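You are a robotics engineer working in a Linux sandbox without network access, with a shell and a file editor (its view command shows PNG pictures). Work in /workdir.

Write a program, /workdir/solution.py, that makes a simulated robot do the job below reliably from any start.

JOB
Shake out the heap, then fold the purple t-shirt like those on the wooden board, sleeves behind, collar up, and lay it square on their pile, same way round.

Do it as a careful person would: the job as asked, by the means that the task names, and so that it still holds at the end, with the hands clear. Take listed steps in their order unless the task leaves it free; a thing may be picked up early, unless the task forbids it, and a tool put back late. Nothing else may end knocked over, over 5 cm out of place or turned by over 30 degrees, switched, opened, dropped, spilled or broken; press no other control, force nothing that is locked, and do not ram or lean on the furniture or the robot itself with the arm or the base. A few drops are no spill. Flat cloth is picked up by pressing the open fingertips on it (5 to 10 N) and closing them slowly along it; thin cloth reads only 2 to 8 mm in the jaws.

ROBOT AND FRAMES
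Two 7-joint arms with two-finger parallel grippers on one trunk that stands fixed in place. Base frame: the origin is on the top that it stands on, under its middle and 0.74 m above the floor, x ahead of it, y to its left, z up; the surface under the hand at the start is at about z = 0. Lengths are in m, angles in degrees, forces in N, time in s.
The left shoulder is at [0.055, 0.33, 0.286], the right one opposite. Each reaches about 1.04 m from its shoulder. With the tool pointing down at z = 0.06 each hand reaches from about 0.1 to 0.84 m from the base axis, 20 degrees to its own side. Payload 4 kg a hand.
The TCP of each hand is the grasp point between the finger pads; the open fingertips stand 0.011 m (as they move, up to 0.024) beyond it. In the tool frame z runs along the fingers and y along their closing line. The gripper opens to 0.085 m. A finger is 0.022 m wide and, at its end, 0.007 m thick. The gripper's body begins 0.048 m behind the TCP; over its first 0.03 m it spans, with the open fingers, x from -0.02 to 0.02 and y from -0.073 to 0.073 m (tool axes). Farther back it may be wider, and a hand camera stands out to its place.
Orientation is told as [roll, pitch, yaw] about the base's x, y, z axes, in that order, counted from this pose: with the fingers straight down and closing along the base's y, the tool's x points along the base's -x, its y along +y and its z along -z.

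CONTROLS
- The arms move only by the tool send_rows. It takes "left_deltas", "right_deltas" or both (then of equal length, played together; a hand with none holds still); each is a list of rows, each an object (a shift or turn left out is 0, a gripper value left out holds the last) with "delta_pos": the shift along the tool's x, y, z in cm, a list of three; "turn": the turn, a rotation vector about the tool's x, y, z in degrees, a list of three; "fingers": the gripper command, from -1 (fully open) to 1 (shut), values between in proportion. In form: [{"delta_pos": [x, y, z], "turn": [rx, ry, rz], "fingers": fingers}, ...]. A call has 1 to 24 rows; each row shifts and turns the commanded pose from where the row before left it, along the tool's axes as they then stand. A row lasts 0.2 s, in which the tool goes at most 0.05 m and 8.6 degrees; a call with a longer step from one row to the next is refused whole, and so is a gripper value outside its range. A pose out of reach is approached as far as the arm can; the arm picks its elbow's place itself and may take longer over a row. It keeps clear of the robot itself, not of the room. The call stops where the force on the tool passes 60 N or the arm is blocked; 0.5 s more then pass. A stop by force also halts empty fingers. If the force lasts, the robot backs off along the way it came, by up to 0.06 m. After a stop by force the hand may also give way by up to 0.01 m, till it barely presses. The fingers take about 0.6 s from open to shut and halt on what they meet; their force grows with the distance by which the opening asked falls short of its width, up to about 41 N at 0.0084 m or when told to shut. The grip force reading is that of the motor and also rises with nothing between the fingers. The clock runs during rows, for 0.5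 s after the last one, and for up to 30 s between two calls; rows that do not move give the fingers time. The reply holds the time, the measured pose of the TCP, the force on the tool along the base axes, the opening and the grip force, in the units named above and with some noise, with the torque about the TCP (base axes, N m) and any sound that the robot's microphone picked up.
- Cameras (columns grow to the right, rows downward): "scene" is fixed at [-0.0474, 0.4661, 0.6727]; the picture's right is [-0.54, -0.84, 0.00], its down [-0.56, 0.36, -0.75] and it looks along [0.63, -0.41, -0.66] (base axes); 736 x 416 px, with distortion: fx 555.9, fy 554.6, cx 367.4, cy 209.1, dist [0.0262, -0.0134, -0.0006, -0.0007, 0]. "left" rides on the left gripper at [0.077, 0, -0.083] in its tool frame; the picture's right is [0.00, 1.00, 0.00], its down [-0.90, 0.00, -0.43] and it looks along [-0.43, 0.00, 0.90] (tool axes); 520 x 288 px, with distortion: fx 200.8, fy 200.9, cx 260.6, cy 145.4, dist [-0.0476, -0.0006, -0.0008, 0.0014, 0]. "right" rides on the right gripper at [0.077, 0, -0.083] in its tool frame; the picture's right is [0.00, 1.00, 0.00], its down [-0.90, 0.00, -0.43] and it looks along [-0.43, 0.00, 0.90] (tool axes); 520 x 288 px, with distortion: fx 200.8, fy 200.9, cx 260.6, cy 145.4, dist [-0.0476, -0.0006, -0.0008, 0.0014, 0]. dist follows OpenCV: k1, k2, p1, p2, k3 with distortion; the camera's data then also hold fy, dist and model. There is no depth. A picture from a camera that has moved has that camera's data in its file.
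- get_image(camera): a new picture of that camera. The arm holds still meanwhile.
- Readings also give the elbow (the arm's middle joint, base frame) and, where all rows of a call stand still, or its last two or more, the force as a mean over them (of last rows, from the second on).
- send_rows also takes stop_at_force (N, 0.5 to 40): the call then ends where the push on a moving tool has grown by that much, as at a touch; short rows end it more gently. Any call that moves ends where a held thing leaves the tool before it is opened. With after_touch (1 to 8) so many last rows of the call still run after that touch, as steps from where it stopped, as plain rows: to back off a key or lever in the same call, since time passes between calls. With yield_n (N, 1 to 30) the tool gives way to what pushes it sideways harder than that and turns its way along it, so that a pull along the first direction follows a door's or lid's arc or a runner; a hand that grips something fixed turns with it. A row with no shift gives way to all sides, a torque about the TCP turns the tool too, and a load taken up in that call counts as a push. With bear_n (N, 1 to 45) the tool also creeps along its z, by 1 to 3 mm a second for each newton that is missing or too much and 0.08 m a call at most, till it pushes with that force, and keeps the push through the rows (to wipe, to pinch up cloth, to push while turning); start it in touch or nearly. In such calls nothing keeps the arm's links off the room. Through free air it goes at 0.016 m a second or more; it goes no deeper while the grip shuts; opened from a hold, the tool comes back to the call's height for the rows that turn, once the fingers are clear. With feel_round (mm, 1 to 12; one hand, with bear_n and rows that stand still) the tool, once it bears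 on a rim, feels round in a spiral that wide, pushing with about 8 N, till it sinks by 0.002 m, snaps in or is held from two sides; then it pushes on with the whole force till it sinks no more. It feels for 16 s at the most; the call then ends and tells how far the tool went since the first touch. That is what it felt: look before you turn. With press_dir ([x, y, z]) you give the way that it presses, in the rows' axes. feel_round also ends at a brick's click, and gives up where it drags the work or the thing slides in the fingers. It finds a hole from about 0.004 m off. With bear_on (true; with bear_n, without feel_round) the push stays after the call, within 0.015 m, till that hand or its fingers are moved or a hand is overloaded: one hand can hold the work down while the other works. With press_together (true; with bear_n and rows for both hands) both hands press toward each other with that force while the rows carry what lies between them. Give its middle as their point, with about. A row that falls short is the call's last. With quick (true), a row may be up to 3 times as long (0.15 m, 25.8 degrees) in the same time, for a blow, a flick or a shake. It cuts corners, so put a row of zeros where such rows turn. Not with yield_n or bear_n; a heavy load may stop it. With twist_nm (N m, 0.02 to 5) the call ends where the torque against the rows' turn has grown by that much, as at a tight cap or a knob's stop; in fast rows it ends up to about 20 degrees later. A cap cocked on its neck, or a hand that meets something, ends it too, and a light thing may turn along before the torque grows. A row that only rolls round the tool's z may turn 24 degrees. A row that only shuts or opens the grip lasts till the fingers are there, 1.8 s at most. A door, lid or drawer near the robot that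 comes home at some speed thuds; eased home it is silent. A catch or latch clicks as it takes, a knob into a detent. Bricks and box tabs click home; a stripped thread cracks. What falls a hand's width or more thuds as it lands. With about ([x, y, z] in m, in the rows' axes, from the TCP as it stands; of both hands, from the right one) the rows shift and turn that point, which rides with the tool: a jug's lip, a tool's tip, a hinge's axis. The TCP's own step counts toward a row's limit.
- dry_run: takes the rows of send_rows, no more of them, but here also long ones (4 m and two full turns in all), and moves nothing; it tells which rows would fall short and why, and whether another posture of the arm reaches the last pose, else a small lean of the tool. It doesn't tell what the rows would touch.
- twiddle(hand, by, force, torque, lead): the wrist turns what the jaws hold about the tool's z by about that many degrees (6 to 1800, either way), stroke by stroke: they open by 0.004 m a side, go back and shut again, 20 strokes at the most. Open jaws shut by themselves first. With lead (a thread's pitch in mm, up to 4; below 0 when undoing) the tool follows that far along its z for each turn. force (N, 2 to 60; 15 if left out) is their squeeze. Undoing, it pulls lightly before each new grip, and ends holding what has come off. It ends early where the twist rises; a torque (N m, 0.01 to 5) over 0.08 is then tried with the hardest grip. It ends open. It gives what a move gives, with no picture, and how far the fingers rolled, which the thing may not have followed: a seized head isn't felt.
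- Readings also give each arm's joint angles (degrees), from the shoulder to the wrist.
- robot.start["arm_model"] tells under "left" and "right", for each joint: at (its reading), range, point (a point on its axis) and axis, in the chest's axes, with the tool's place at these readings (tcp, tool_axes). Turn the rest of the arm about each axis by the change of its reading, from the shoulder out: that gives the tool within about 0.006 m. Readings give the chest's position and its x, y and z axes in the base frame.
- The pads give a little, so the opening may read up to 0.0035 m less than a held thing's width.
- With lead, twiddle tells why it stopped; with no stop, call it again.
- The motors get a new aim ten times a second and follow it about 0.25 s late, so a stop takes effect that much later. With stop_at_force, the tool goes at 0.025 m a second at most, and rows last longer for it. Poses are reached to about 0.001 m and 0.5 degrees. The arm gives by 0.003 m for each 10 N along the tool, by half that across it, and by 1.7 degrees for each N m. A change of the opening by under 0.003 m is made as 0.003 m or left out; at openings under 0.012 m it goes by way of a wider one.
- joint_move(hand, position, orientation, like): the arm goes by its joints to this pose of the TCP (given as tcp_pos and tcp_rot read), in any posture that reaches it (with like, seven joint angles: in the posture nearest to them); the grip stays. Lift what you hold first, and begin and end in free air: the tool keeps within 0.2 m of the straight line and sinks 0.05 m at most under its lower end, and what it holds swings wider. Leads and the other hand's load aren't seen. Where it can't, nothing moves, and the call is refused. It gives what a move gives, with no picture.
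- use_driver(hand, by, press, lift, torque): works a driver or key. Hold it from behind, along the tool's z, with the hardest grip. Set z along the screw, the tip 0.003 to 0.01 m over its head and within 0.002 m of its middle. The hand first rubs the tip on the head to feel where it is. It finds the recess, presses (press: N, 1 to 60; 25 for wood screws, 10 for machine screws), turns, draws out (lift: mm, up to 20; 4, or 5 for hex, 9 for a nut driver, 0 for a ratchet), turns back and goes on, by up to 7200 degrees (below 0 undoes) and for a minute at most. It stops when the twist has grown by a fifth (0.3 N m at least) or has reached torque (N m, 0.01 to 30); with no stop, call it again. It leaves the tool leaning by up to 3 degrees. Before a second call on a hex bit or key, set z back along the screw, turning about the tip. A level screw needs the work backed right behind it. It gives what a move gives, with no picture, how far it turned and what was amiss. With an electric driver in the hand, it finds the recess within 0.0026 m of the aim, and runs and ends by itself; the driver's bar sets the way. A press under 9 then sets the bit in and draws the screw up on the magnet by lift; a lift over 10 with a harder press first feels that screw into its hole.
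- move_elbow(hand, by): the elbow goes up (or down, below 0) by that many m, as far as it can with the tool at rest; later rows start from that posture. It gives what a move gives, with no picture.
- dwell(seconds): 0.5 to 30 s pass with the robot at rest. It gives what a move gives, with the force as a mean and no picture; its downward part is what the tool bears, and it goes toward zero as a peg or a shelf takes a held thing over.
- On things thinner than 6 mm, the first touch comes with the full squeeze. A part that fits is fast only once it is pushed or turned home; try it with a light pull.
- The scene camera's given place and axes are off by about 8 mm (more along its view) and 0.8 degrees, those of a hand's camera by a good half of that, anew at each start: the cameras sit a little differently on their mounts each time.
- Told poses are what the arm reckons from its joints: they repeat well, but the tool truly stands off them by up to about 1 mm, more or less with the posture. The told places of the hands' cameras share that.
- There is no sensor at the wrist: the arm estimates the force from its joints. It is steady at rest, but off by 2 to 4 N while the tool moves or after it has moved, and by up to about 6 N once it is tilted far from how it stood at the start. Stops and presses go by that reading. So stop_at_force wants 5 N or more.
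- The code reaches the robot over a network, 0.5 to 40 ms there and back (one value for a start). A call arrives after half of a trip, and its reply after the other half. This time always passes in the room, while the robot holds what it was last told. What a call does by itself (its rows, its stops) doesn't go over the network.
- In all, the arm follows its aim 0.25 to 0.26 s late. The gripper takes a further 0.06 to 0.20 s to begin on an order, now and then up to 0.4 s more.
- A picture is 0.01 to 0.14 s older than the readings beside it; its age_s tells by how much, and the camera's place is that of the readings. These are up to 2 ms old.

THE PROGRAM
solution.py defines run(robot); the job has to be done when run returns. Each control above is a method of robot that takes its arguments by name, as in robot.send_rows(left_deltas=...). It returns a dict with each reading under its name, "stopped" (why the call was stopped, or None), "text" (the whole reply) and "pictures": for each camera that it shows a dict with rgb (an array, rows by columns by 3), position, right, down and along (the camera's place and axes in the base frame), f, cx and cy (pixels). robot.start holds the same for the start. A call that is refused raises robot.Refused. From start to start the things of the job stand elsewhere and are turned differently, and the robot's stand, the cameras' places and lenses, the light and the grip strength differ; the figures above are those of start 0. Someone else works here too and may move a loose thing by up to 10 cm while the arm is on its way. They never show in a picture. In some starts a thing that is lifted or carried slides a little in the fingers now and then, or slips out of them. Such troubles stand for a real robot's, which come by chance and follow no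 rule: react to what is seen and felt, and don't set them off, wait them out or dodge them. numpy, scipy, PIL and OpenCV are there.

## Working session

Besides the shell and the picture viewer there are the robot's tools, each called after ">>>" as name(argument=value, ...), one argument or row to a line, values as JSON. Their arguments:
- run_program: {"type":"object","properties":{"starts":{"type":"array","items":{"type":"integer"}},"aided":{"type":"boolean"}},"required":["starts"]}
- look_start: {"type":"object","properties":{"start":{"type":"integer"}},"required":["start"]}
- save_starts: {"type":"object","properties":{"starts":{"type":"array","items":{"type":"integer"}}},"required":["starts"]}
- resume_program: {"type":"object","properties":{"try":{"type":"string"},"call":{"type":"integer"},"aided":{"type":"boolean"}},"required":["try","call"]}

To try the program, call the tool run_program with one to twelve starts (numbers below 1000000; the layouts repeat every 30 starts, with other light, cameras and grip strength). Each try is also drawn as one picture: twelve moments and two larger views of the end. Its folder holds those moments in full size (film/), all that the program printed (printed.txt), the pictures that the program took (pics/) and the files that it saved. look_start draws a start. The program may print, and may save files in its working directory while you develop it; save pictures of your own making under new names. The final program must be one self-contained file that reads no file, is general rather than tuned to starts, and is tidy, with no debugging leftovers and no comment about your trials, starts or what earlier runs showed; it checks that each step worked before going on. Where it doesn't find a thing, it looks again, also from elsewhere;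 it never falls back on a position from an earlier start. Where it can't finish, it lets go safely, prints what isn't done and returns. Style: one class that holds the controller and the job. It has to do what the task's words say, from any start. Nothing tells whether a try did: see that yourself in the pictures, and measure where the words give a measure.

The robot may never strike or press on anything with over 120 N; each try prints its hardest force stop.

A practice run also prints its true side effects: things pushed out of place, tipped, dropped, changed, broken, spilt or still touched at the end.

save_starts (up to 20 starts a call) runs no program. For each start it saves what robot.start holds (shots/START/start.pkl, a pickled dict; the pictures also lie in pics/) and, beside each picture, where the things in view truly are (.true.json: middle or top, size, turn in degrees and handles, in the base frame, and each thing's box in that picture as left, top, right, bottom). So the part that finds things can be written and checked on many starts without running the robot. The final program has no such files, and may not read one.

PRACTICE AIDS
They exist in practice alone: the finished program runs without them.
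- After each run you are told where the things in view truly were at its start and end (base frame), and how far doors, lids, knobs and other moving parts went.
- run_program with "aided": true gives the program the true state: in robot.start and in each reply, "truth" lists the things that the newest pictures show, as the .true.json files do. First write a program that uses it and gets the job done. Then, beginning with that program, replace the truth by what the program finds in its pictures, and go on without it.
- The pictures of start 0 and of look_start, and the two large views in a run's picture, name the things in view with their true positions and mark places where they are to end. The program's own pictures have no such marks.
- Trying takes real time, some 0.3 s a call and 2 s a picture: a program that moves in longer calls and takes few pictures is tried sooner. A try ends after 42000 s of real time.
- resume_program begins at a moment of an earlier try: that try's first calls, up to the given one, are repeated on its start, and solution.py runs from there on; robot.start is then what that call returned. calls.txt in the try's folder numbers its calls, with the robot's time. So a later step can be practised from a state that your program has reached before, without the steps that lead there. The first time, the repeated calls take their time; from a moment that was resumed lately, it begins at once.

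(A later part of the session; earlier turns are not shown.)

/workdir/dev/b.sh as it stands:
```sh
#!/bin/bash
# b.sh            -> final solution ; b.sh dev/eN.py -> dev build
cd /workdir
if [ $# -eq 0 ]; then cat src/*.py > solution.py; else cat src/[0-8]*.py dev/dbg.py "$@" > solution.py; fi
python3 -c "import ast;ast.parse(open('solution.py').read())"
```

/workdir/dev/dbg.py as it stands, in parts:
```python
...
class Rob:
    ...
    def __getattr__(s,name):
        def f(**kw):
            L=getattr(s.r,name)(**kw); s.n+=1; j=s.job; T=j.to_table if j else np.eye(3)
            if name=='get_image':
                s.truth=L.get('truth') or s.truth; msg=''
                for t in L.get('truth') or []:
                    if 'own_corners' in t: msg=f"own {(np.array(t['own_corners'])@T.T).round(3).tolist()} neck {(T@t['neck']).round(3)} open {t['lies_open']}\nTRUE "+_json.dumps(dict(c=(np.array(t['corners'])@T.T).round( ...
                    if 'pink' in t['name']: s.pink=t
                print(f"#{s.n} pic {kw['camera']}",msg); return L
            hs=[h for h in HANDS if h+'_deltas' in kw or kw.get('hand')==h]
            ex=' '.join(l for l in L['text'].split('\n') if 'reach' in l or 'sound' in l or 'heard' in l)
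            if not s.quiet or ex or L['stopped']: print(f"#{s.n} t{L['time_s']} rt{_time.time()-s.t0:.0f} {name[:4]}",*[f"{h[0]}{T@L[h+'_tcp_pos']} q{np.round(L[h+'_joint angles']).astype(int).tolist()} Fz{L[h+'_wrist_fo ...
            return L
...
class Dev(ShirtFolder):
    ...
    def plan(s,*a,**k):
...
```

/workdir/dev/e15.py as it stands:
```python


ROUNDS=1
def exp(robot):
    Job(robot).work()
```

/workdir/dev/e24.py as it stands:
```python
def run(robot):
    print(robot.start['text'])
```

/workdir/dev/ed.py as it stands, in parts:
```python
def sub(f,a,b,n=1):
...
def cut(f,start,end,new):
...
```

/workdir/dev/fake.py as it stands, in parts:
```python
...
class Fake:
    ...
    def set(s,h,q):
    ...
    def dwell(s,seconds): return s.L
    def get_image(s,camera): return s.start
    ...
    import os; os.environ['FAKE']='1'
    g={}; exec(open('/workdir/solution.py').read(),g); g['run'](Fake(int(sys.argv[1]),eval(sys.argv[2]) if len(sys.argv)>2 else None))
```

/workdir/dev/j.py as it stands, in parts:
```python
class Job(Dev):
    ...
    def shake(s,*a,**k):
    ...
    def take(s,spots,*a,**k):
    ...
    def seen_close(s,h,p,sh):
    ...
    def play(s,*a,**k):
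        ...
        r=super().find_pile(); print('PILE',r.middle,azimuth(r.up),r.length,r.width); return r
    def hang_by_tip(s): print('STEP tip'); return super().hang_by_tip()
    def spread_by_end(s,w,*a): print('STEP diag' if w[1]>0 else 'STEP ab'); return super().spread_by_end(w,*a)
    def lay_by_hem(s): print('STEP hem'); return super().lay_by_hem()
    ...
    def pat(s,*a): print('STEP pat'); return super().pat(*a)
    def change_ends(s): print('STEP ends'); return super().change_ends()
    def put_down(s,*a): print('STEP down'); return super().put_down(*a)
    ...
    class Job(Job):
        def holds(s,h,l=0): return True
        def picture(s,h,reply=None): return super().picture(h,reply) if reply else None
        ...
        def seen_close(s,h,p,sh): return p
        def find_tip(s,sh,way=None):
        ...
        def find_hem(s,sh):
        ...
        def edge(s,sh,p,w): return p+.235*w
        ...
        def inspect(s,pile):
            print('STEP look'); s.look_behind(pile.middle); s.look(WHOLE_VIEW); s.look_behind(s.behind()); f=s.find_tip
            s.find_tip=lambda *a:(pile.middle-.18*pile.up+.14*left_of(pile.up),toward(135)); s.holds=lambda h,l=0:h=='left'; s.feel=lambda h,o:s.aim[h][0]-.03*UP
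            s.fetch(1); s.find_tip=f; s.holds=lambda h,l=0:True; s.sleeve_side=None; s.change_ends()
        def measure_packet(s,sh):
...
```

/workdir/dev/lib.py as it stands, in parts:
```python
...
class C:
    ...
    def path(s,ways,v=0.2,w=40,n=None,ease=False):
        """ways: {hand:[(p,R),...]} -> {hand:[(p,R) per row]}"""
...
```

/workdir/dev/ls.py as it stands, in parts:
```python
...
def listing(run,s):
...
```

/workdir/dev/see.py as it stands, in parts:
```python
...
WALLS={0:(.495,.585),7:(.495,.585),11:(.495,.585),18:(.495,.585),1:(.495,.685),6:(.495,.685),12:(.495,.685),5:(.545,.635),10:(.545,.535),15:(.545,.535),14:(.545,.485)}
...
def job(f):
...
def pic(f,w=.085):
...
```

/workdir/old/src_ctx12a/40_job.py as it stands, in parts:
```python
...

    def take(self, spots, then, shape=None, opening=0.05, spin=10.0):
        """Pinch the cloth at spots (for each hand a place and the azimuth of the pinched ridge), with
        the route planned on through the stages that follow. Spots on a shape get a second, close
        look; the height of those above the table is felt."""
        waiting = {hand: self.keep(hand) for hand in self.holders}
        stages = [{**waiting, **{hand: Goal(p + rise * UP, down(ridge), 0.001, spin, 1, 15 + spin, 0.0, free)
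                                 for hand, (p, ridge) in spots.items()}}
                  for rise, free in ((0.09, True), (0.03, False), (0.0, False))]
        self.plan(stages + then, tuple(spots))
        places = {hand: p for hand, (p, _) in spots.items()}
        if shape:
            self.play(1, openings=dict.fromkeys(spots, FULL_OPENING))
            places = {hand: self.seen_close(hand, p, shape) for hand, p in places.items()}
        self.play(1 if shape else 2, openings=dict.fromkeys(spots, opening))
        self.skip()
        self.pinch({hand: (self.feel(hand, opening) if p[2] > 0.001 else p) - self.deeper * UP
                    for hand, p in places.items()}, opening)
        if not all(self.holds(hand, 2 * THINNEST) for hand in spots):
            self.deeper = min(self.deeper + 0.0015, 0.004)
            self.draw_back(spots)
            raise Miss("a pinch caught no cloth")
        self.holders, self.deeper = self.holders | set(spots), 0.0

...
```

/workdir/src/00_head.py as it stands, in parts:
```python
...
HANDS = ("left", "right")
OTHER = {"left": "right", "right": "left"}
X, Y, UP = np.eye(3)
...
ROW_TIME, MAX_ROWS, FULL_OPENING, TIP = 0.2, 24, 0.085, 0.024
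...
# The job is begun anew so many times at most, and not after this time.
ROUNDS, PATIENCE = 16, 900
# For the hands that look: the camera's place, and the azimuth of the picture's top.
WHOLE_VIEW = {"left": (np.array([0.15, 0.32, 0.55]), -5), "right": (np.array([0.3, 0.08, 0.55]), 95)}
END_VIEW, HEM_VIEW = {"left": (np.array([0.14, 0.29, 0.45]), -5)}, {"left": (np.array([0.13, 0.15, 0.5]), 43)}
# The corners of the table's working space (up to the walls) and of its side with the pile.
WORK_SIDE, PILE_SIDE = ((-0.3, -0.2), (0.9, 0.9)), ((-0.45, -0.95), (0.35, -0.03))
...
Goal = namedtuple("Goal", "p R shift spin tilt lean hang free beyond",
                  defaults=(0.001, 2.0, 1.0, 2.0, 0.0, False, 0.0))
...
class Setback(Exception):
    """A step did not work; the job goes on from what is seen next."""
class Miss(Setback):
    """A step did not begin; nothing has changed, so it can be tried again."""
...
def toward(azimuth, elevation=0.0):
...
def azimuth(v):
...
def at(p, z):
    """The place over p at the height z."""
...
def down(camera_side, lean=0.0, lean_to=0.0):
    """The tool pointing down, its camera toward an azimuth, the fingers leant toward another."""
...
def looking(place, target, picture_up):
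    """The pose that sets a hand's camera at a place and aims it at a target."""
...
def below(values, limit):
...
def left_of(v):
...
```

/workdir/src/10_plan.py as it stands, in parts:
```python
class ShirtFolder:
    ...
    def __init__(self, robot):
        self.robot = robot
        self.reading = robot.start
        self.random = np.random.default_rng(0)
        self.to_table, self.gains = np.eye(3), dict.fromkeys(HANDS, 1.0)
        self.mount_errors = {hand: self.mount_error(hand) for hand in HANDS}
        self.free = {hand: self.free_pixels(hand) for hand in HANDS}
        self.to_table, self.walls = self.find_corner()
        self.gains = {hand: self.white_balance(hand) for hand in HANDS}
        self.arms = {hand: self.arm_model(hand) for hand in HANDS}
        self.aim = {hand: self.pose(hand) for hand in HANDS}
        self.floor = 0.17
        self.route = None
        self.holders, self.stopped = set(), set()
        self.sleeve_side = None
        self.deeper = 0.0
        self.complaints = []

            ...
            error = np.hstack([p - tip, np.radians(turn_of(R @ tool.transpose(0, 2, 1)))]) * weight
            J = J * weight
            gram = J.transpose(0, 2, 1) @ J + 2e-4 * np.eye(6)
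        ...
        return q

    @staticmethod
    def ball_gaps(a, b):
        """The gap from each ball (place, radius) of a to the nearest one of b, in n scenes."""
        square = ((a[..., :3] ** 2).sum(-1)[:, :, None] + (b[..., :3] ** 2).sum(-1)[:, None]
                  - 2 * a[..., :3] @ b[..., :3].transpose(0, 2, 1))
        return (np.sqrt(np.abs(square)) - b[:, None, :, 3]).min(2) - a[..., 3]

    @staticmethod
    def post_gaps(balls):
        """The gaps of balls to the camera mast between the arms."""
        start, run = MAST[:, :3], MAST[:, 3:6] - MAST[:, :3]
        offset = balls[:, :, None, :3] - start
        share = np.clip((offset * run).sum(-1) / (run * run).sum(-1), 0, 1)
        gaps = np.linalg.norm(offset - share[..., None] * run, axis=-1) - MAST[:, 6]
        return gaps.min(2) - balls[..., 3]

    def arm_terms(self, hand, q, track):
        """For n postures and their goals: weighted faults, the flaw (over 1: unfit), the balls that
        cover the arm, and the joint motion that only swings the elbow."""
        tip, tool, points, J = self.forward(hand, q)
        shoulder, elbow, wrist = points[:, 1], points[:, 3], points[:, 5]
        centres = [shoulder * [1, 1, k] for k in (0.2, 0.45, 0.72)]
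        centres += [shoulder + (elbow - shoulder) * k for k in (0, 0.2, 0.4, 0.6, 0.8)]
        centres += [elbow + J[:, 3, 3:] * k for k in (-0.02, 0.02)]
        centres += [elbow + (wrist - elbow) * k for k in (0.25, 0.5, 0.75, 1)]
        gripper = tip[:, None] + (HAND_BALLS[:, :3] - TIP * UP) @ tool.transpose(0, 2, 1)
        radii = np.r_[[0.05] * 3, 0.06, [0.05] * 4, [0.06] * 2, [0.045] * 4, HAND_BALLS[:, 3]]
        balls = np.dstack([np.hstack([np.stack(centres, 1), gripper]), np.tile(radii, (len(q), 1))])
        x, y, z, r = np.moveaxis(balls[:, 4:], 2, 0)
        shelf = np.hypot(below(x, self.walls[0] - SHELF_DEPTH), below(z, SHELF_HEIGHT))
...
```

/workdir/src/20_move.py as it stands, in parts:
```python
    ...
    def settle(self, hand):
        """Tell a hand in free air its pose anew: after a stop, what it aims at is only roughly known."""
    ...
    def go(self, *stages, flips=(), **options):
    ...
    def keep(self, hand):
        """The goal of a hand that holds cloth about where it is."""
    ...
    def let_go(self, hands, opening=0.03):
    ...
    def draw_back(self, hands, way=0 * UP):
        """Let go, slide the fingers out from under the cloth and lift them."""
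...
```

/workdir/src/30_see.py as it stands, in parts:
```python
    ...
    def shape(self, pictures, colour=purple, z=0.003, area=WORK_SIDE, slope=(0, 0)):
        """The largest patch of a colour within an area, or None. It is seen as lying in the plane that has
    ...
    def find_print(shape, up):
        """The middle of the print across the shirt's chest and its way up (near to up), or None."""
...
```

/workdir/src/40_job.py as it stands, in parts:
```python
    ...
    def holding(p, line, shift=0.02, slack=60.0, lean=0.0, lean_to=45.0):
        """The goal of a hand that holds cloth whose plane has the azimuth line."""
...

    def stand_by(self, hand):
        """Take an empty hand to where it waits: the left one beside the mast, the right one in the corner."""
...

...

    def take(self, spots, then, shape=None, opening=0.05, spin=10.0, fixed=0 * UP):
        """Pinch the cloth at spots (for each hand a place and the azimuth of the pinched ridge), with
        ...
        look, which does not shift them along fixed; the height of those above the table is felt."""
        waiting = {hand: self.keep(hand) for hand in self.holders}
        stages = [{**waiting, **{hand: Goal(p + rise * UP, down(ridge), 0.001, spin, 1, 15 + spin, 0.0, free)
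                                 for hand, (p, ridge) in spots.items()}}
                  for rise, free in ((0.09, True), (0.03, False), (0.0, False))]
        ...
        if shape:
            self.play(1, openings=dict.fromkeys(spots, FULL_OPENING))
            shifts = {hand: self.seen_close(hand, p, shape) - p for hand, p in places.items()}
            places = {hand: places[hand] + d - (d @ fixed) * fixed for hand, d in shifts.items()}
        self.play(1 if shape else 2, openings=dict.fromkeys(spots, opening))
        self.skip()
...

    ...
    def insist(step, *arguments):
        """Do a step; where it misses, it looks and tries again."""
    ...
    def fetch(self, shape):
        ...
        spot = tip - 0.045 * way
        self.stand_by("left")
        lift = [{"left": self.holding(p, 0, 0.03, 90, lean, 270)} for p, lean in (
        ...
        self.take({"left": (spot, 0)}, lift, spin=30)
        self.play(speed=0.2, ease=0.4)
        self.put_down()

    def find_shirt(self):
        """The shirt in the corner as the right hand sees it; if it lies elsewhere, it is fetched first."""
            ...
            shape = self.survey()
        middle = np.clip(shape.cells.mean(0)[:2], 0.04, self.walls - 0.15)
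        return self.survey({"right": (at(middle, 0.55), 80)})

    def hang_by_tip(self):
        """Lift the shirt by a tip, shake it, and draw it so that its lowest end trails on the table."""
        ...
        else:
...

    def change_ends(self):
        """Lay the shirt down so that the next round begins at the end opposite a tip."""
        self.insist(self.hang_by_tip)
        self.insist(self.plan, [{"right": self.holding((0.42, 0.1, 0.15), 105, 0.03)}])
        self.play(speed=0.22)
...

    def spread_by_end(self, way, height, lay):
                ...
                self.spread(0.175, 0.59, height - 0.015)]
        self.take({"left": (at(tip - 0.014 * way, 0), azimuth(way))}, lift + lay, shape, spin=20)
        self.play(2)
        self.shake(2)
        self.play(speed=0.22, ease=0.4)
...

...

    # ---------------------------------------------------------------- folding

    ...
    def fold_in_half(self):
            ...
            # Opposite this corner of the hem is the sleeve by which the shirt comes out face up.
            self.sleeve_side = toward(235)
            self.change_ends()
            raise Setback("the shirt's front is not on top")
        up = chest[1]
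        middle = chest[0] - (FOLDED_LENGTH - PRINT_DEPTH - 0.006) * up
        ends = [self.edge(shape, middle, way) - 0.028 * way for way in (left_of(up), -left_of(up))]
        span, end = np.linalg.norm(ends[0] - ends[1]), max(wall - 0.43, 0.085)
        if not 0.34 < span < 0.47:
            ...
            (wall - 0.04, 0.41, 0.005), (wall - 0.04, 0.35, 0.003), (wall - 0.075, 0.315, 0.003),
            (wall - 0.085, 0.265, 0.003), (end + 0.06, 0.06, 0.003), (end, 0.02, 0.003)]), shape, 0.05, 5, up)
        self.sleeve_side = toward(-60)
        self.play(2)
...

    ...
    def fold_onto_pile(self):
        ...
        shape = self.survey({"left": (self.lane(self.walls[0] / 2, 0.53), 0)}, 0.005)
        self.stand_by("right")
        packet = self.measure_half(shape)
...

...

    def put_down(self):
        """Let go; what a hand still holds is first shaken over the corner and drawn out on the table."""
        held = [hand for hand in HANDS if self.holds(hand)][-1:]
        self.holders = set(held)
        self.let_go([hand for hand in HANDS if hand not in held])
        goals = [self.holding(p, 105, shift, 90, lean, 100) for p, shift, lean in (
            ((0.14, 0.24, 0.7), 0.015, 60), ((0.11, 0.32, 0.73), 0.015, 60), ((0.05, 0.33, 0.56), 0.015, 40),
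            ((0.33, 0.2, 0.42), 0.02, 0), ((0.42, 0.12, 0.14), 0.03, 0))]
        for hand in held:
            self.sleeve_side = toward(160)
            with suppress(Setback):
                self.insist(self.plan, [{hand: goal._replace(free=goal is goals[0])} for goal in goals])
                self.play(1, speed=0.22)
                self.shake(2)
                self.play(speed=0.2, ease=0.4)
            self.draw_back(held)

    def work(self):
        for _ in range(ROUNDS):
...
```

View /workdir/pics/m.png

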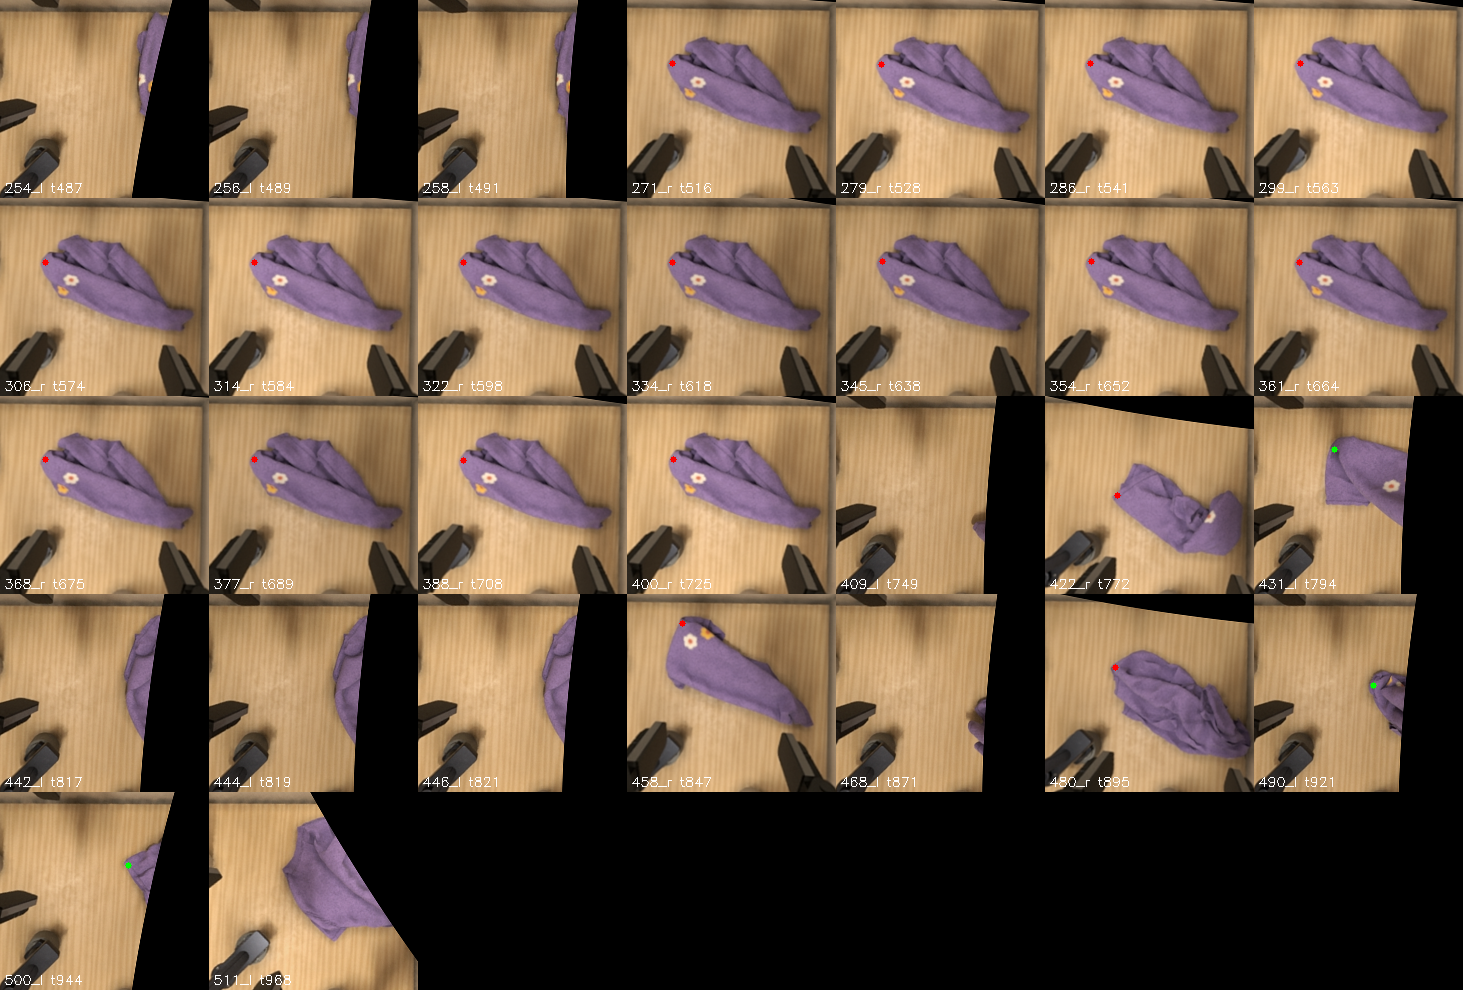

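View /workdir/pics/t.png

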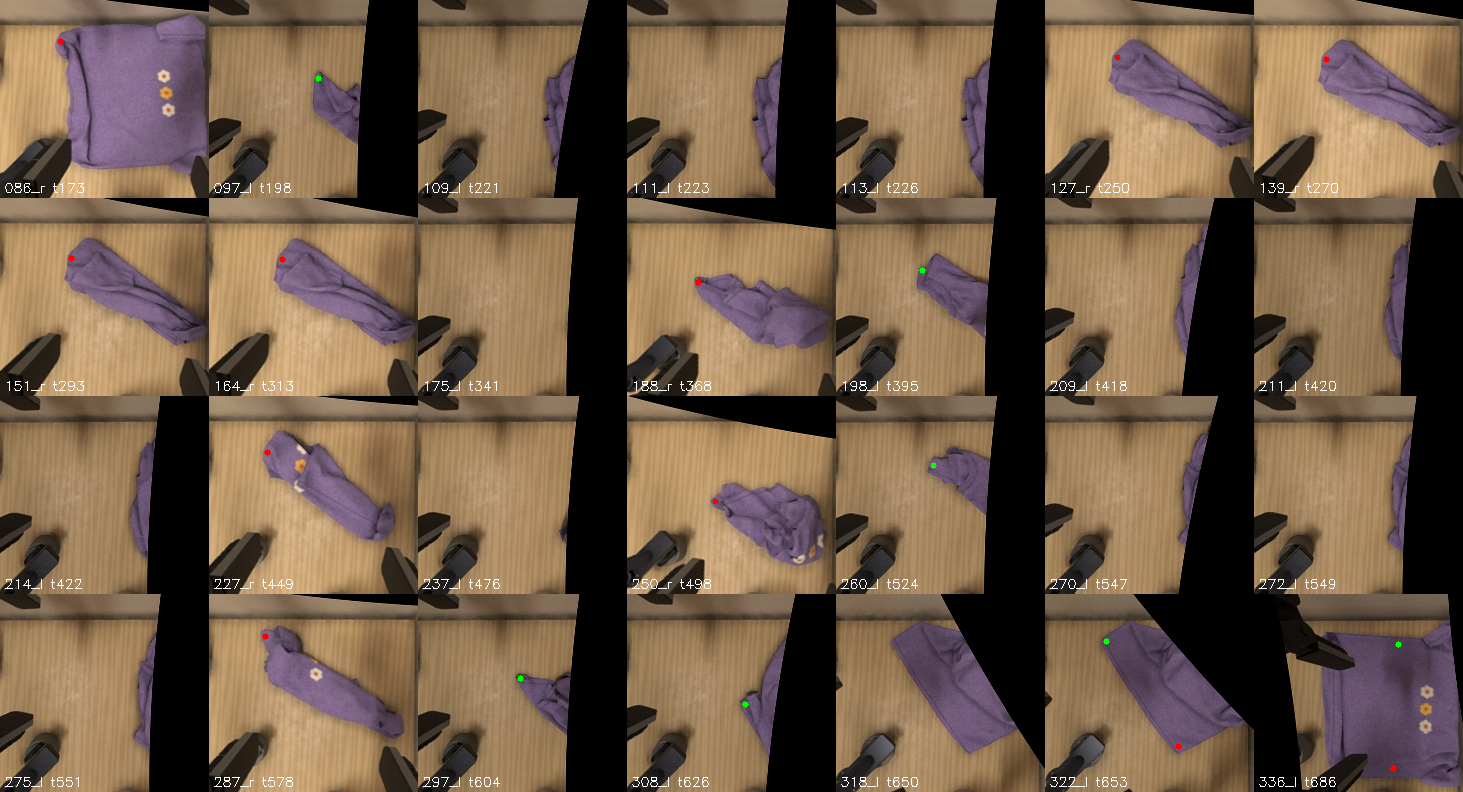

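```bash
cd /workdir
cat > solution.py <<'E'
import numpy as np
def run(robot):
    T=np.array([[1,-1,0],[1,1,0],[0,0,2**.5]])/2**.5
    print([l for l in robot.start['text'].split('\n') if 'joint a' in l or 'lean' in l or 'width' in l], T@robot.start['right_tcp_pos'], T@robot.start['left_tcp_pos'])
    for k in range(4):
        r=robot.get_image(camera='scene' if k else 'right')
        for t in r['truth']:
            if 'own_corners' in t: print((np.array(t['own_corners'])@T.T).round(3).tolist())
        robot.dwell(seconds=.5)
E
```

```text
(no output)
```

>>> resume_program(
  try="028_start29",
  call=11,
  aided=true,
)

```text
start 29: the program ran to its end; ended at 30 s after 8 calls; force stops 0; side effects: daisy tee is still touched; picture: runs/031_start29/film.png
truly, at the start (base frame, m): daisy t-shirt middle [0.307, 0.095, 0.044], its own corners (two of the hem, then the upper outer ends) [[0.237, 0.033, 0.004], [0.305, 0.116, 0.002], [0.318, -0.057, 0.012], [0.217, 0.103, 0.001]], the middle of its top edge [0.416, 0.134, 0.004], 12% lying open
truly, at the end (base frame, m): daisy t-shirt middle [0.342, 0.157, 0.541], its own corners (two of the hem, then the upper outer ends) [[0.302, 0.203, 0.181], [0.36, 0.173, 0.404], [0.328, 0.143, 0.873], [0.341, 0.125, 0.279]], the middle of its top edge [0.26, 0.189, 0.624], 6% lying open
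['left_grip_width: 0.0853', 'left_joint angles: [36.3, -36.3, 4.0, 100.3, -0.2, 77.1, 15.3]', 'right_grip_width: 0.0065', 'right_joint angles: [46.9, -1.9, -13.9, 49.9, 2.4, 47.6, 1.8]'] [0.13625948 0.31515749 0.8863    ] [0.03146625 0.32972389 0.522     ]
[[0.071, 0.334, 0.183], [0.125, 0.375, 0.403], [0.131, 0.333, 0.873], [0.15, 0.332, 0.278]]
[[0.074, 0.332, 0.181], [0.137, 0.358, 0.404], [0.131, 0.333, 0.873], [0.154, 0.304, 0.281]]
[[0.062, 0.375, 0.182], [0.127, 0.385, 0.405], [0.131, 0.333, 0.873], [0.152, 0.343, 0.279]]
[[0.066, 0.366, 0.182], [0.129, 0.385, 0.405], [0.131, 0.333, 0.873], [0.153, 0.342, 0.279]]
```

```bash
cd /workdir && cp old/final_028.py solution.py; python3 - <<'E'
import glob,re,numpy as np
for f in sorted(glob.glob('runs/02[2356]_start*/log.txt')):
    st=''; o=[]; w=None; tk={}
    for l in open(f):
        if l.startswith('STEP'): st=l.split()[1]
        if st=='hem': break
        if st=='tip' and 'pic scene' in l: o.append(np.array(eval(l[l.index('[['):l.index(']]')+2])))
        if st=='tip' and ' r[' in l: w=re.findall(r' w([\d.]+)',l)[-1]
        if l.startswith('TAKE'): tk[st]=list(eval(l[5:]).values())[0][0][:2]
    if len(o)>1: print(f[5:-8].replace('_start',' '),w,'H0z %.2f'%o[0][0,2],'H0',o[1][0,:2].round(2),'B',o[1][3].round(2),'take',tk.get('diag'),tk.get('ab'))
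E
python3 dev/mont.py 3 520 runs/031_start29/pics/*scene.png runs/031_start29/pics/*right.png; ls runs/031_start29/pics
```

```text
022 0 0.004 H0z 0.17 H0 [0.21 0.3 ] B [0.38 0.14 0.  ] take [0.224, 0.298] [0.218, 0.311]
022 1 0.0035 H0z 0.16 H0 [0.21 0.28] B [0.38 0.2  0.  ] take [0.226, 0.283] [0.191, 0.321]
022 10 0.0044 H0z 0.17 H0 [0.22 0.3 ] B [0.38 0.18 0.  ] take [0.244, 0.3] [0.227, 0.295]
022 14 0.0044 H0z 0.17 H0 [0.23 0.29] B [0.38 0.17 0.  ] take [0.247, 0.291] [0.195, 0.201]
022 16 0.004 H0z 0.17 H0 [0.21 0.3 ] B [0.38 0.16 0.  ] take [0.222, 0.295] [0.201, 0.23]
022 2 0.0045 H0z 0.18 H0 [0.19 0.29] B [0.34 0.24 0.  ] take [0.203, 0.286] [0.216, 0.174]
022 3 0.0039 H0z 0.17 H0 [0.21 0.33] B [0.35 0.19 0.  ] take [0.222, 0.317] [0.192, 0.162]
022 4 0.0039 H0z 0.18 H0 [0.2  0.29] B [0.34 0.23 0.  ] take [0.222, 0.288] [0.247, 0.196]
022 5 0.0043 H0z 0.17 H0 [0.26 0.3 ] B [0.39 0.22 0.  ] take [0.272, 0.334] [0.183, 0.305]
022 6 0.004 H0z 0.17 H0 [0.22 0.29] B [0.36 0.19 0.  ] take [0.238, 0.289] [0.208, 0.319]
022 8 0.0043 H0z 0.18 H0 [0.22 0.29] B [0.36 0.15 0.  ] take [0.232, 0.27] [0.199, 0.228]
022 9 0.004 H0z 0.17 H0 [0.21 0.34] B [0.35 0.18 0.  ] take [0.228, 0.318] [0.228, 0.235]
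023 33 0.0041 H0z 0.17 H0 [0.21 0.32] B [0.37 0.13 0.01] take [0.222, 0.305] [0.218, 0.18]
023 36 0.0064 H0z 0.16 H0 [0.22 0.28] B [0.38 0.18 0.  ] take [0.242, 0.279] [0.176, 0.305]
023 37 0.0041 H0z 0.16 H0 [0.22 0.3 ] B [0.37 0.16 0.  ] take [0.235, 0.3] [0.206, 0.321]
023 38 0.004 H0z 0.17 H0 [0.22 0.29] B [0.34 0.17 0.  ] take [0.243, 0.293] [0.207, 0.211]
023 39 0.0039 H0z 0.17 H0 [0.23 0.29] B [0.39 0.19 0.  ] take [0.238, 0.288] [0.206, 0.209]
023 41 0.0069 H0z 0.17 H0 [0.17 0.32] B [0.32 0.18 0.  ] take [0.185, 0.304] [0.2, 0.317]
023 42 0.0045 H0z 0.17 H0 [0.19 0.33] B [0.35 0.21 0.  ] take [0.205, 0.33] [0.191, 0.313]
023 43 0.0043 H0z 0.17 H0 [0.2  0.32] B [0.37 0.18 0.  ] take [0.204, 0.305] [0.229, 0.183]
023 45 0.0042 H0z 0.18 H0 [0.2  0.28] B [0.4  0.12 0.01] take [0.217, 0.273] [0.213, 0.286]
023 47 0.0051 H0z 0.18 H0 [0.26 0.36] B [0.37 0.14 0.01] take [0.268, 0.352] [0.2, 0.225]
023 48 0.004 H0z 0.18 H0 [0.21 0.3 ] B [0.36 0.21 0.  ] take [0.227, 0.299] [0.198, 0.316]
023 49 0.004 H0z 0.16 H0 [0.23 0.28] B [0.39 0.23 0.  ] take [0.245, 0.29] [0.201, 0.227]
025 60 0.0048 H0z 0.16 H0 [0.23 0.29] B [0.38 0.18 0.  ] take [0.248, 0.284] [0.202, 0.332]
025 61 0.0043 H0z 0.16 H0 [0.23 0.3 ] B [0.4  0.15 0.  ] take [0.252, 0.302] [0.195, 0.31]
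025 62 0.0048 H0z 0.18 H0 [0.23 0.3 ] B [0.4 0.2 0. ] take [0.245, 0.288] [0.209, 0.179]
025 63 0.0044 H0z 0.17 H0 [0.22 0.28] B [0.39 0.21 0.  ] take [0.24, 0.28] [0.2, 0.175]
025 64 0.0044 H0z 0.18 H0 [0.19 0.31] B [0.32 0.21 0.  ] take [0.211, 0.306] [0.198, 0.174]
025 65 0.0046 H0z 0.17 H0 [0.22 0.3 ] B [0.36 0.12 0.01] take [0.227, 0.298] [0.191, 0.313]
025 66 0.0043 H0z 0.17 H0 [0.24 0.29] B [0.39 0.17 0.  ] take [0.257, 0.282] [0.193, 0.309]
025 68 0.0038 H0z 0.17 H0 [0.2  0.33] B [0.34 0.22 0.  ] take [0.227, 0.332] [0.212, 0.219]
025 69 0.0041 H0z 0.17 H0 [0.23 0.28] B [0.4  0.19 0.  ] take [0.24, 0.279] [0.187, 0.222]
025 70 0.0045 H0z 0.17 H0 [0.2  0.27] B [0.36 0.15 0.01] take [0.216, 0.259] [0.236, 0.318]
025 74 0.0048 H0z 0.17 H0 [0.2  0.29] B [0.38 0.18 0.  ] take [0.218, 0.285] [0.205, 0.239]
025 76 0.0043 H0z 0.18 H0 [0.21 0.34] B [0.34 0.19 0.  ] take [0.226, 0.327] [0.211, 0.244]
026 101 0.004 H0z 0.17 H0 [0.25 0.3 ] B [0.39 0.2  0.  ] take [0.262, 0.286] [0.221, 0.363]
026 103 0.0052 H0z 0.16 H0 [0.17 0.27] B [0.36 0.19 0.  ] take [0.182, 0.269] [0.228, 0.199]
026 106 0.0042 H0z 0.17 H0 [0.27 0.31] B [0.39 0.17 0.  ] take [0.289, 0.31] [0.204, 0.212]
026 107 0.004 H0z 0.18 H0 [0.18 0.3 ] B [0.35 0.2  0.  ] take [0.197, 0.296] [0.216, 0.226]
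026 90 0.004 H0z 0.17 H0 [0.21 0.3 ] B [0.38 0.13 0.  ] take [0.225, 0.291] [0.199, 0.31]
026 91 0.0053 H0z 0.15 H0 [0.22 0.3 ] B [0.4 0.2 0. ] take [0.234, 0.299] [0.182, 0.321]
026 92 0.0038 H0z 0.17 H0 [0.22 0.32] B [0.34 0.2  0.  ] take [0.237, 0.319] [0.208, 0.179]
026 94 0.0065 H0z 0.16 H0 [0.23 0.27] B [0.38 0.2  0.  ] take [0.248, 0.267] [0.204, 0.162]
026 95 0.0038 H0z 0.17 H0 [0.23 0.31] B [0.37 0.22 0.  ] take [0.246, 0.339] [0.201, 0.303]
026 96 0.0039 H0z 0.17 H0 [0.21 0.3 ] B [0.32 0.15 0.02] take [0.221, 0.291] [0.194, 0.311]
026 97 0.004 H0z 0.16 H0 [0.22 0.28] B [0.38 0.22 0.  ] take [0.237, 0.282] [0.251, 0.364]
026 98 0.0044 H0z 0.17 H0 [0.22 0.31] B [0.33 0.18 0.  ] take [0.234, 0.302] [0.216, 0.22]
016_right.json
016_right.png
018_scene.json
018_scene.png
020_scene.json
020_scene.png
022_scene.json
022_scene.png
```

View /workdir/pics/m.png

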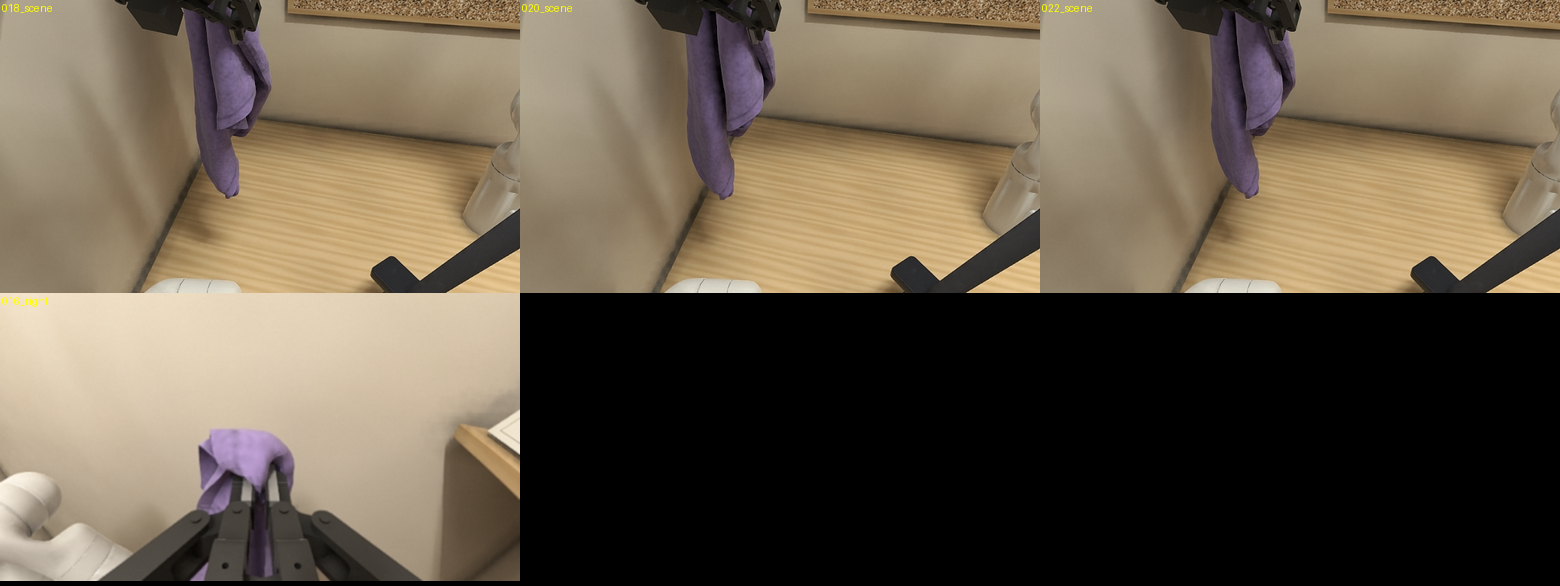

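```bash
cd /workdir && python3 - <<'E'
import sys; sys.path.insert(0,'/workdir/dev')
from see import *
from ls import listing
import re
out={}
for f in sorted(glob.glob('runs/02[356]_start*/log.txt')):
    st=''; s=int(f.split('start')[1].split('/')[0]); w=WALLS[s%30]; y=min(w[1]-.285,.31); necks=[]
    for l in open(f):
        if l.startswith('STEP'): st=l.split()[1]
        if st=='hem' and 'pic scene' in l: necks.append(float(l.split('neck [')[1].split()[1])-y)
        if st=='turn' and l.startswith('PRINT'):
            v=[float(x) for x in re.findall(r'-?[\d.]+',l)]; out.setdefault(w,[]).append('%d:%+.0f/%+.0f(%s)'%(s,1e3*(v[1]-y),v[3],','.join('%.0f'%(1e3*n) for n in necks))); break
for s in list(range(20,30))+[123,129]:
    w=WALLS[s%30]; y=min(w[1]-.285,.31); last=0
    for f,c,t,p in listing('028',s):
        if 'left' in f and abs(p[2]-.38)<.02 and t>last+60:
            j=job(f); r=j.find_print(j.shape([pic(f)]),X); last=t
            if r: out.setdefault(w,[]).append('%d:%+.0f/%+.0f'%(s,1e3*(r[0][1]-y),azimuth(r[1])))
for w in sorted(out,key=lambda w:w[::-1]): print(w,*out[w])
E
```

```text
(0.495, 0.435) 23:+2/+2 23:+16/+9
(0.545, 0.435) 33:-5/+3(30,10,11) 43:-36/-0(-34,-43,-44) 62:-43/-3(-52,-47,-47) 63:+27/+3(25,27,28) 64:-34/-0(-30,-38,-37) 103:-43/+0(-35,-47,-49) 92:-44/-2(-30,-45,-46) 94:-65/-4(-72,-84,-84) 20:+65/-0 20:+17/+3 28:-2/+5 123:+54/+9 123:-20/-2
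(0.495, 0.485) 38:-13/+4(-1,-19,-20) 39:-20/+2(-7,-19,-20) 47:-10/+3(6,-12,-11) 49:-5/+2(13,-3,-5) 68:-41/-2(-44,-55,-55) 69:-41/-2(-45,-45,-44) 76:-27/-0(-12,-33,-31) 106:+0/+7(23,3,2) 107:-28/+4(-10,-25,-26) 98:-26/+1(-9,-30,-30) 26:-17/+2 129:-43/+0
(0.545, 0.485) 74:+11/+3(32,14,13) 22:+32/+9
(0.545, 0.535) 45:-27/+3(-14,-20,-21) 70:+3/+0(-0,-17,-16) 24:-23/-2
(0.495, 0.585) 37:+14/+3(54,16,17) 41:+22/+6(44,28,29) 48:+21/+2(19,8,9) 60:+14/+4(17,-2,0) 101:+24/+1(26,8,10) 90:-13/+3(10,-9,-8) 97:+2/-0(11,-9,-9) 27:+11/+2
(0.545, 0.635) 65:-11/+2(-2,-13,-13) 95:-14/+2(20,1,0)
(0.495, 0.685) 36:+12/+0(22,-4,-4) 42:+0/+1(5,-17,-17) 61:+8/+4(27,3,4) 66:+14/+4(38,18,17) 91:+26/+4(35,35,37) 96:+8/+2(19,1,3) 25:+36/+6
(0.545, 0.735) 21:+27/+7
```

```bash
cd /workdir && sed -n 86,101p runs/028_start20/calls.txt | tr '\n' ';'; python3 dev/rounds.py 028 20 185 300; python3 dev/mont.py 2 520 runs/028_start20/pics/115_right.png pics/t.png
```

```text
86 228.9 s send_rows;87 228.9 s get_image;88 244.1 s send_rows;89 244.1 s get_image;90 245.6 s send_rows;91 248.8 s send_rows;92 252.7 s send_rows;93 256.6 s send_rows;94 262.5 s send_rows;95 266.3 s send_rows;96 267.8 s send_rows;97 269.3 s send_rows;98 273.1 s send_rows;99 273.9 s joint_move;100 274.6 s joint_move;101 274.6 s get_image;
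```

View /workdir/pics/t.png

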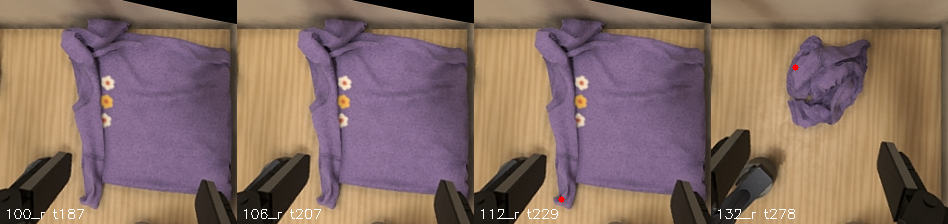

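```bash
cd /workdir && python3 - <<'E'
exec(open('dev/ed.py').read())
sub(H,"ROUNDS, PATIENCE = 16, 900","ROUNDS, PATIENCE = 20, 1300")
sub(H,"""# The corners of the table's working space""","""# Where an empty hand is out of the other's way, and the azimuth of its camera there.
ASIDE = {"left": ((-0.35, 0, 0.45), 0), "right": ((0.02, -0.38, 0.45), 220)}
# The corners of the table's working space""")
sub(P,"        self.sleeve_side = None\n","        self.tip_side, self.by_end = None, False\n")
cut(J,"    def stand_by(self, hand):","    def take(self",'''    @staticmethod
    def waiting(place, camera_side):
        """The goal of an empty hand that waits."""
        return Goal(np.array(place), down(camera_side), 0.04, 45, 25, 25, free=True)

    def step_aside(self, hand):
        """Take an empty hand out of the corner."""
        self.go({**{h: self.keep(h) for h in self.holders}, hand: self.waiting(*ASIDE[hand])}, flips=("left",))

    def look(self, views, **options):
        """The shape in the pictures of hands, each taken from a place with the picture's top toward
        an azimuth, and so that the fingers leave free what lies below."""
        goals = {hand: self.keep(hand) for hand in self.holders}
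        for hand, (place, top) in views.items():
            pose = looking(place, place - UP - 0.15 * toward(top), toward(top))
            goals[hand] = Goal(*pose, 0.025, 20, 10, 7, free=True)
        self.go(goals, openings=dict.fromkeys(views, FULL_OPENING))
        for hand in self.stopped & set(views):
            self.settle(hand)
        return self.shape([self.picture(hand) for hand in views], **options)

    def survey(self, views=WHOLE_VIEW, z=0.003):
        """The shirt in the corner, as seen from above."""
        shape = self.look(views, z=z)
        if shape is None:
            raise Miss("the shirt is not in sight")
        return shape

''')
sub(J,"def take(self, spots, then, shape=None, opening=0.05, spin=10.0, fixed=0 * UP):","def take(self, spots, then, shape=None, opening=0.05, spin=10.0):")
sub(J,"""        look, which does not shift them along fixed; the height of those above the table is felt.\"\"\"""","""        look; the height of those above the table is felt.\"\"\"""")
sub(J,"""            shifts = {hand: self.seen_close(hand, p, shape) - p for hand, p in places.items()}
            places = {hand: places[hand] + d - (d @ fixed) * fixed for hand, d in shifts.items()}
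""","""            places = {hand: self.seen_close(hand, p, shape) for hand, p in places.items()}
""")
sub(J,"        waiting = {hand: self.keep(hand) for hand in self.holders}\n        stages = [{**waiting, **{hand: Goal(p + rise * UP, down(ridge), 0.001, spin, 1, 15 + spin, 0.0, free)\n                                 for",
      "        kept = {hand: self.keep(hand) for hand in self.holders}\n        stages = [{**kept, **{hand: Goal(p + rise * UP, down(ridge), 0.001, spin, 1, 15 + spin, free=free)\n                              for")
sub(J,'self.stand_by("left")','self.step_aside("left")',2)
sub(J,'self.stand_by("right")','self.go({"right": self.waiting((0.33, 0.08, 0.4), 90)})')
sub(J,"""        middle = np.clip(shape.cells.mean(0)[:2], 0.04, self.walls - 0.15)
""","""        self.step_aside("left")
        middle = np.clip(shape.cells.mean(0)[:2], 0.04, self.walls - 0.15)
""")
cut(J,"    def hang_by_tip(self):","    def spread_by_end(",'''    def trail(self, hand, hang):
        """The stages in which a hand shakes what hangs so far below it and draws it across the corner."""
        line = {"left": 0, "right": 103}[hand]
        return [{hand: self.holding((x, y, hang + rise), line, 0.013, 60,
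                                    np.interp(hang + rise, [0.3, 0.58, 0.85], [0, 55, 80]), line)}
                for x, y, rise in ((0.15, 0.26, 0.095), (0.13, 0.34, 0.125), (0.05, 0.33, 0.05),
                                   (0.2, 0.28, -0.03), (0.33, 0.21, -0.11), (0.41, 0.16, -0.18))]

    def hang_by_tip(self, side):
        """Lift the shirt by a tip, shake it, and draw it so that its lowest end trails on the table."""
        shape = self.find_shirt()
        tip, way = self.find_tip(shape, side)
        lift = {"right": self.holding((0.2, 0.26, 0.4), azimuth(way), 0.05, 90)}
        self.take({"right": (at(tip - 0.015 * way, 0), azimuth(way))}, [lift] + self.trail("right", 0.76),
                  shape, 0.06, 10 if side is None else 30)
        self.play(2)
        self.shake(3)
        self.play(speed=0.22, ease=0.4)

    def hang_again(self, hand, hang):
        """Lift and shake what a hand holds, and let its lowest end trail anew."""
        self.step_aside(OTHER[hand])
        first, *rest = self.trail(hand, hang)
        self.plan([{hand: first[hand]._replace(free=True)}] + rest)
        self.play(1, speed=0.22)
        self.shake(3)
        self.play(speed=0.22, ease=0.4)

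''')
cut(J,"        self.insist(self.hang_by_tip)\n        self.insist(self.spread_by_end, toward(155)","    # ---------------------------------------------------------------- folding",'''        tip_side, self.tip_side = self.tip_side, toward(self.random.uniform(0, 360))
        self.insist(self.hang_by_tip, tip_side)
        try:
            self.spread_by_end(toward(155), 0.64, by_corner)
        except Miss as miss:
            print("Drawing the shirt lower:", miss)
            self.insist(self.hang_again, "right", 0.67)
            self.insist(self.spread_by_end, toward(155), 0.64, by_corner)
        self.insist(self.spread_by_end, toward(190), 0.66, by_sleeves)
        if not self.find_hem(self.survey(HEM_VIEW)):
            raise Setback("the hem does not lie open")
        self.let_go(["right"])
        self.tip_side = toward(-20)

''')
sub(J,"""lift + lay, shape, spin=20)
""","""lift + lay, shape, spin=20)
        self.by_end = True
""")
sub(J,"        self.sleeve_side = None\n","        self.tip_side = toward(135)\n")
sub(J,"""            self.sleeve_side = toward(235)
            self.change_ends()
""","""            self.tip_side = toward(235)
""")
sub(J,"""        self.play(speed=0.2, ease=0.4)
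        self.draw_back(HANDS)
""","""        self.play(speed=0.2, ease=0.4)
        self.draw_back(HANDS)
        self.by_end = False
""")
sub(J,"self.sleeve_side = toward(-60)","self.tip_side = toward(-60)")
sub(J,"""        ends = [self.edge(shape, middle, way) - 0.028 * way for way in (left_of(up), -left_of(up))]
""","""        across = left_of(up)
        ends = np.array([self.edge(shape, middle, way) - 0.028 * way for way in (across, -across)])
        ends += (np.clip(ends[:, 1:2], -0.1, self.walls[1] - 0.06) - ends[:, 1:2]) * across
""")
sub(J,"shape, 0.05, 5, up)\n","None, 0.05, 5)\n")
cut(J,"    def put_down(self):","    def work(self):",'''    def put_down(self):
        """Let go; what a hand still holds is first drawn out on the table, so that its far end shows."""
        held = [hand for hand in HANDS if self.holds(hand)][-1:]
        self.holders = set(held)
        self.let_go([hand for hand in HANDS if hand not in held])
        for hand in held:
            self.tip_side, drawn = toward(155), False
            with suppress(Setback):
                self.insist(self.hang_again, hand, 0.74 if self.by_end else 0.56)
                drawn = True
            low = self.holding((0.41, 0.06, 0.14), azimuth(self.aim[hand][1][:, 0]), 0.03, 90)
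            with suppress(Setback):
                self.insist(self.plan, [{hand: low._replace(free=not drawn)}])
                self.play(speed=0.22)
            self.draw_back(held)
        self.by_end = False

''')
s=open(D).read()
s=s.replace("def hang_by_tip(s): print('STEP tip'); return super().hang_by_tip()","def hang_by_tip(s,*a): print('STEP tip'); return super().hang_by_tip(*a)")
s=s.replace("def change_ends(s): print('STEP ends'); return super().change_ends()","def hang_again(s,h,g): print('STEP again%.0f'%(100*g)); return super().hang_again(h,g)")
s=s.replace("s.holds=lambda h,l=0:True; s.sleeve_side=None; s.change_ends()","s.holds=lambda h,l=0:h=='right'; s.hang_by_tip(None); s.look(END_VIEW); s.hang_again('right',.67); s.look(END_VIEW); s.by_end=True; s.put_down(); s.look(WHOLE_VIEW)")
open(D,'w').write(s)
sub('dev/dbg.py',"if 'reach' in l or 'sound' in l or 'heard' in l)","if 'reach' in l or 'sound' in l or 'heard' in l or 'leant' in l or (':' not in l and l))")
E
grep -n "sleeve_side\|stand_by\|change_ends" src/*.py dev/j.py; dev/b.sh dev/j.py dev/e15.py; cp solution.py dev/_fake.py; sed -i "s#open('/workdir/solution.py')#open(os.environ.get('SOL','/workdir/solution.py'))#" dev/fake.py
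(SOL=dev/_fake.py nohup dev/f.sh 20 21 22 23 24 25 26 27 28 29 0 1 2 3 4 5 > /tmp/f.txt 2>&1 &) ; sleep 100; cat /tmp/f.txt; cp dev/e24.py solution.py
```

```text
L21  |tip 0.53/14 |diag 0.45/70 |ab 0.17/56 |hem 0.50/329x2 |turn 0.21/57 |carry 0.70/670x4 |pat 0.27/56 |look |fetch 0.55/168 |down |again56 |tip 0.53/15 |again67 |down |again74
L20  |tip |diag 0.43/66 |ab 0.21/73 |hem 0.40/235x3 |turn 0.54/156 |carry 0.63/668x4 |pat |look |fetch 0.26/71 |down |again56 |tip |again67 |down |again74
```

>>> resume_program(
  try="028_start20",
  call=93,
  aided=true,
)

```text
start 20: the program ran to its end; ended at 257 s after 0 calls; force stops 0; side effects: daisy tee is still touched; picture: runs/032_start20/film.png
truly, at the start (base frame, m): daisy t-shirt middle [0.245, 0.15, 0.044], its own corners (two of the hem, then the upper outer ends) [[0.166, 0.098, 0.004], [0.245, 0.172, 0.002], [0.236, -0.001, 0.012], [0.156, 0.17, 0.001]], the middle of its top edge [0.357, 0.175, 0.004], 12% lying open
truly, at the end (base frame, m): daisy t-shirt middle [0.345, 0.134, 0.511], its own corners (two of the hem, then the upper outer ends) [[0.267, 0.089, 0.345], [0.437, 0.129, 0.171], [0.34, 0.206, 0.24], [0.313, 0.113, 0.848]], the middle of its top edge [0.308, 0.105, 0.572], 8% lying open
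time_s: 256.6
left_tcp_pos: [0.2726, 0.1547, 0.4252]
left_tcp_rot: [2.7, 19.1, 135.7]
left_wrist_force: [1.0, -0.5, 11.4]
left_wrist_torque: [-0.39, 0.29, 0.18]
left_grip_width: 0.0845
left_gripper_force: 0.1
left_joint angles: [51.2, -19.7, 11.1, 103.0, -0.3, 77.5, 4.7]
left_elbow: [-0.0239, 0.4428, 0.6821]
right_tcp_pos: [0.3149, 0.1129, 0.8438]
right_tcp_rot: [-27.3, 68.4, -152.2]
right_wrist_force: [1.0, -4.2, -9.6]
right_wrist_torque: [-0.26, 0.96, 0.33]
right_grip_width: 0.0049
right_gripper_force: 42.9
right_joint angles: [35.3, 3.4, -33.9, 37.8, 13.1, 69.0, -17.3]
right_elbow: [0.081, -0.3229, 0.7061]
left joints allow a turn about the tool's z of: [240.0, -250.0]
right joints allow a turn about the tool's z of: [160.0, -190.0]
chest position: [-0.0001, -0.0, 0.286]
chest axes: [[1.0, 0.0, 0.0], [0.0, 1.0, 0.0], [0.0, 0.0, 1.0]]
stops so far: 1
stopped in row 15 (right hand): the arm was blocked; the commanded pose is now the measured one
```

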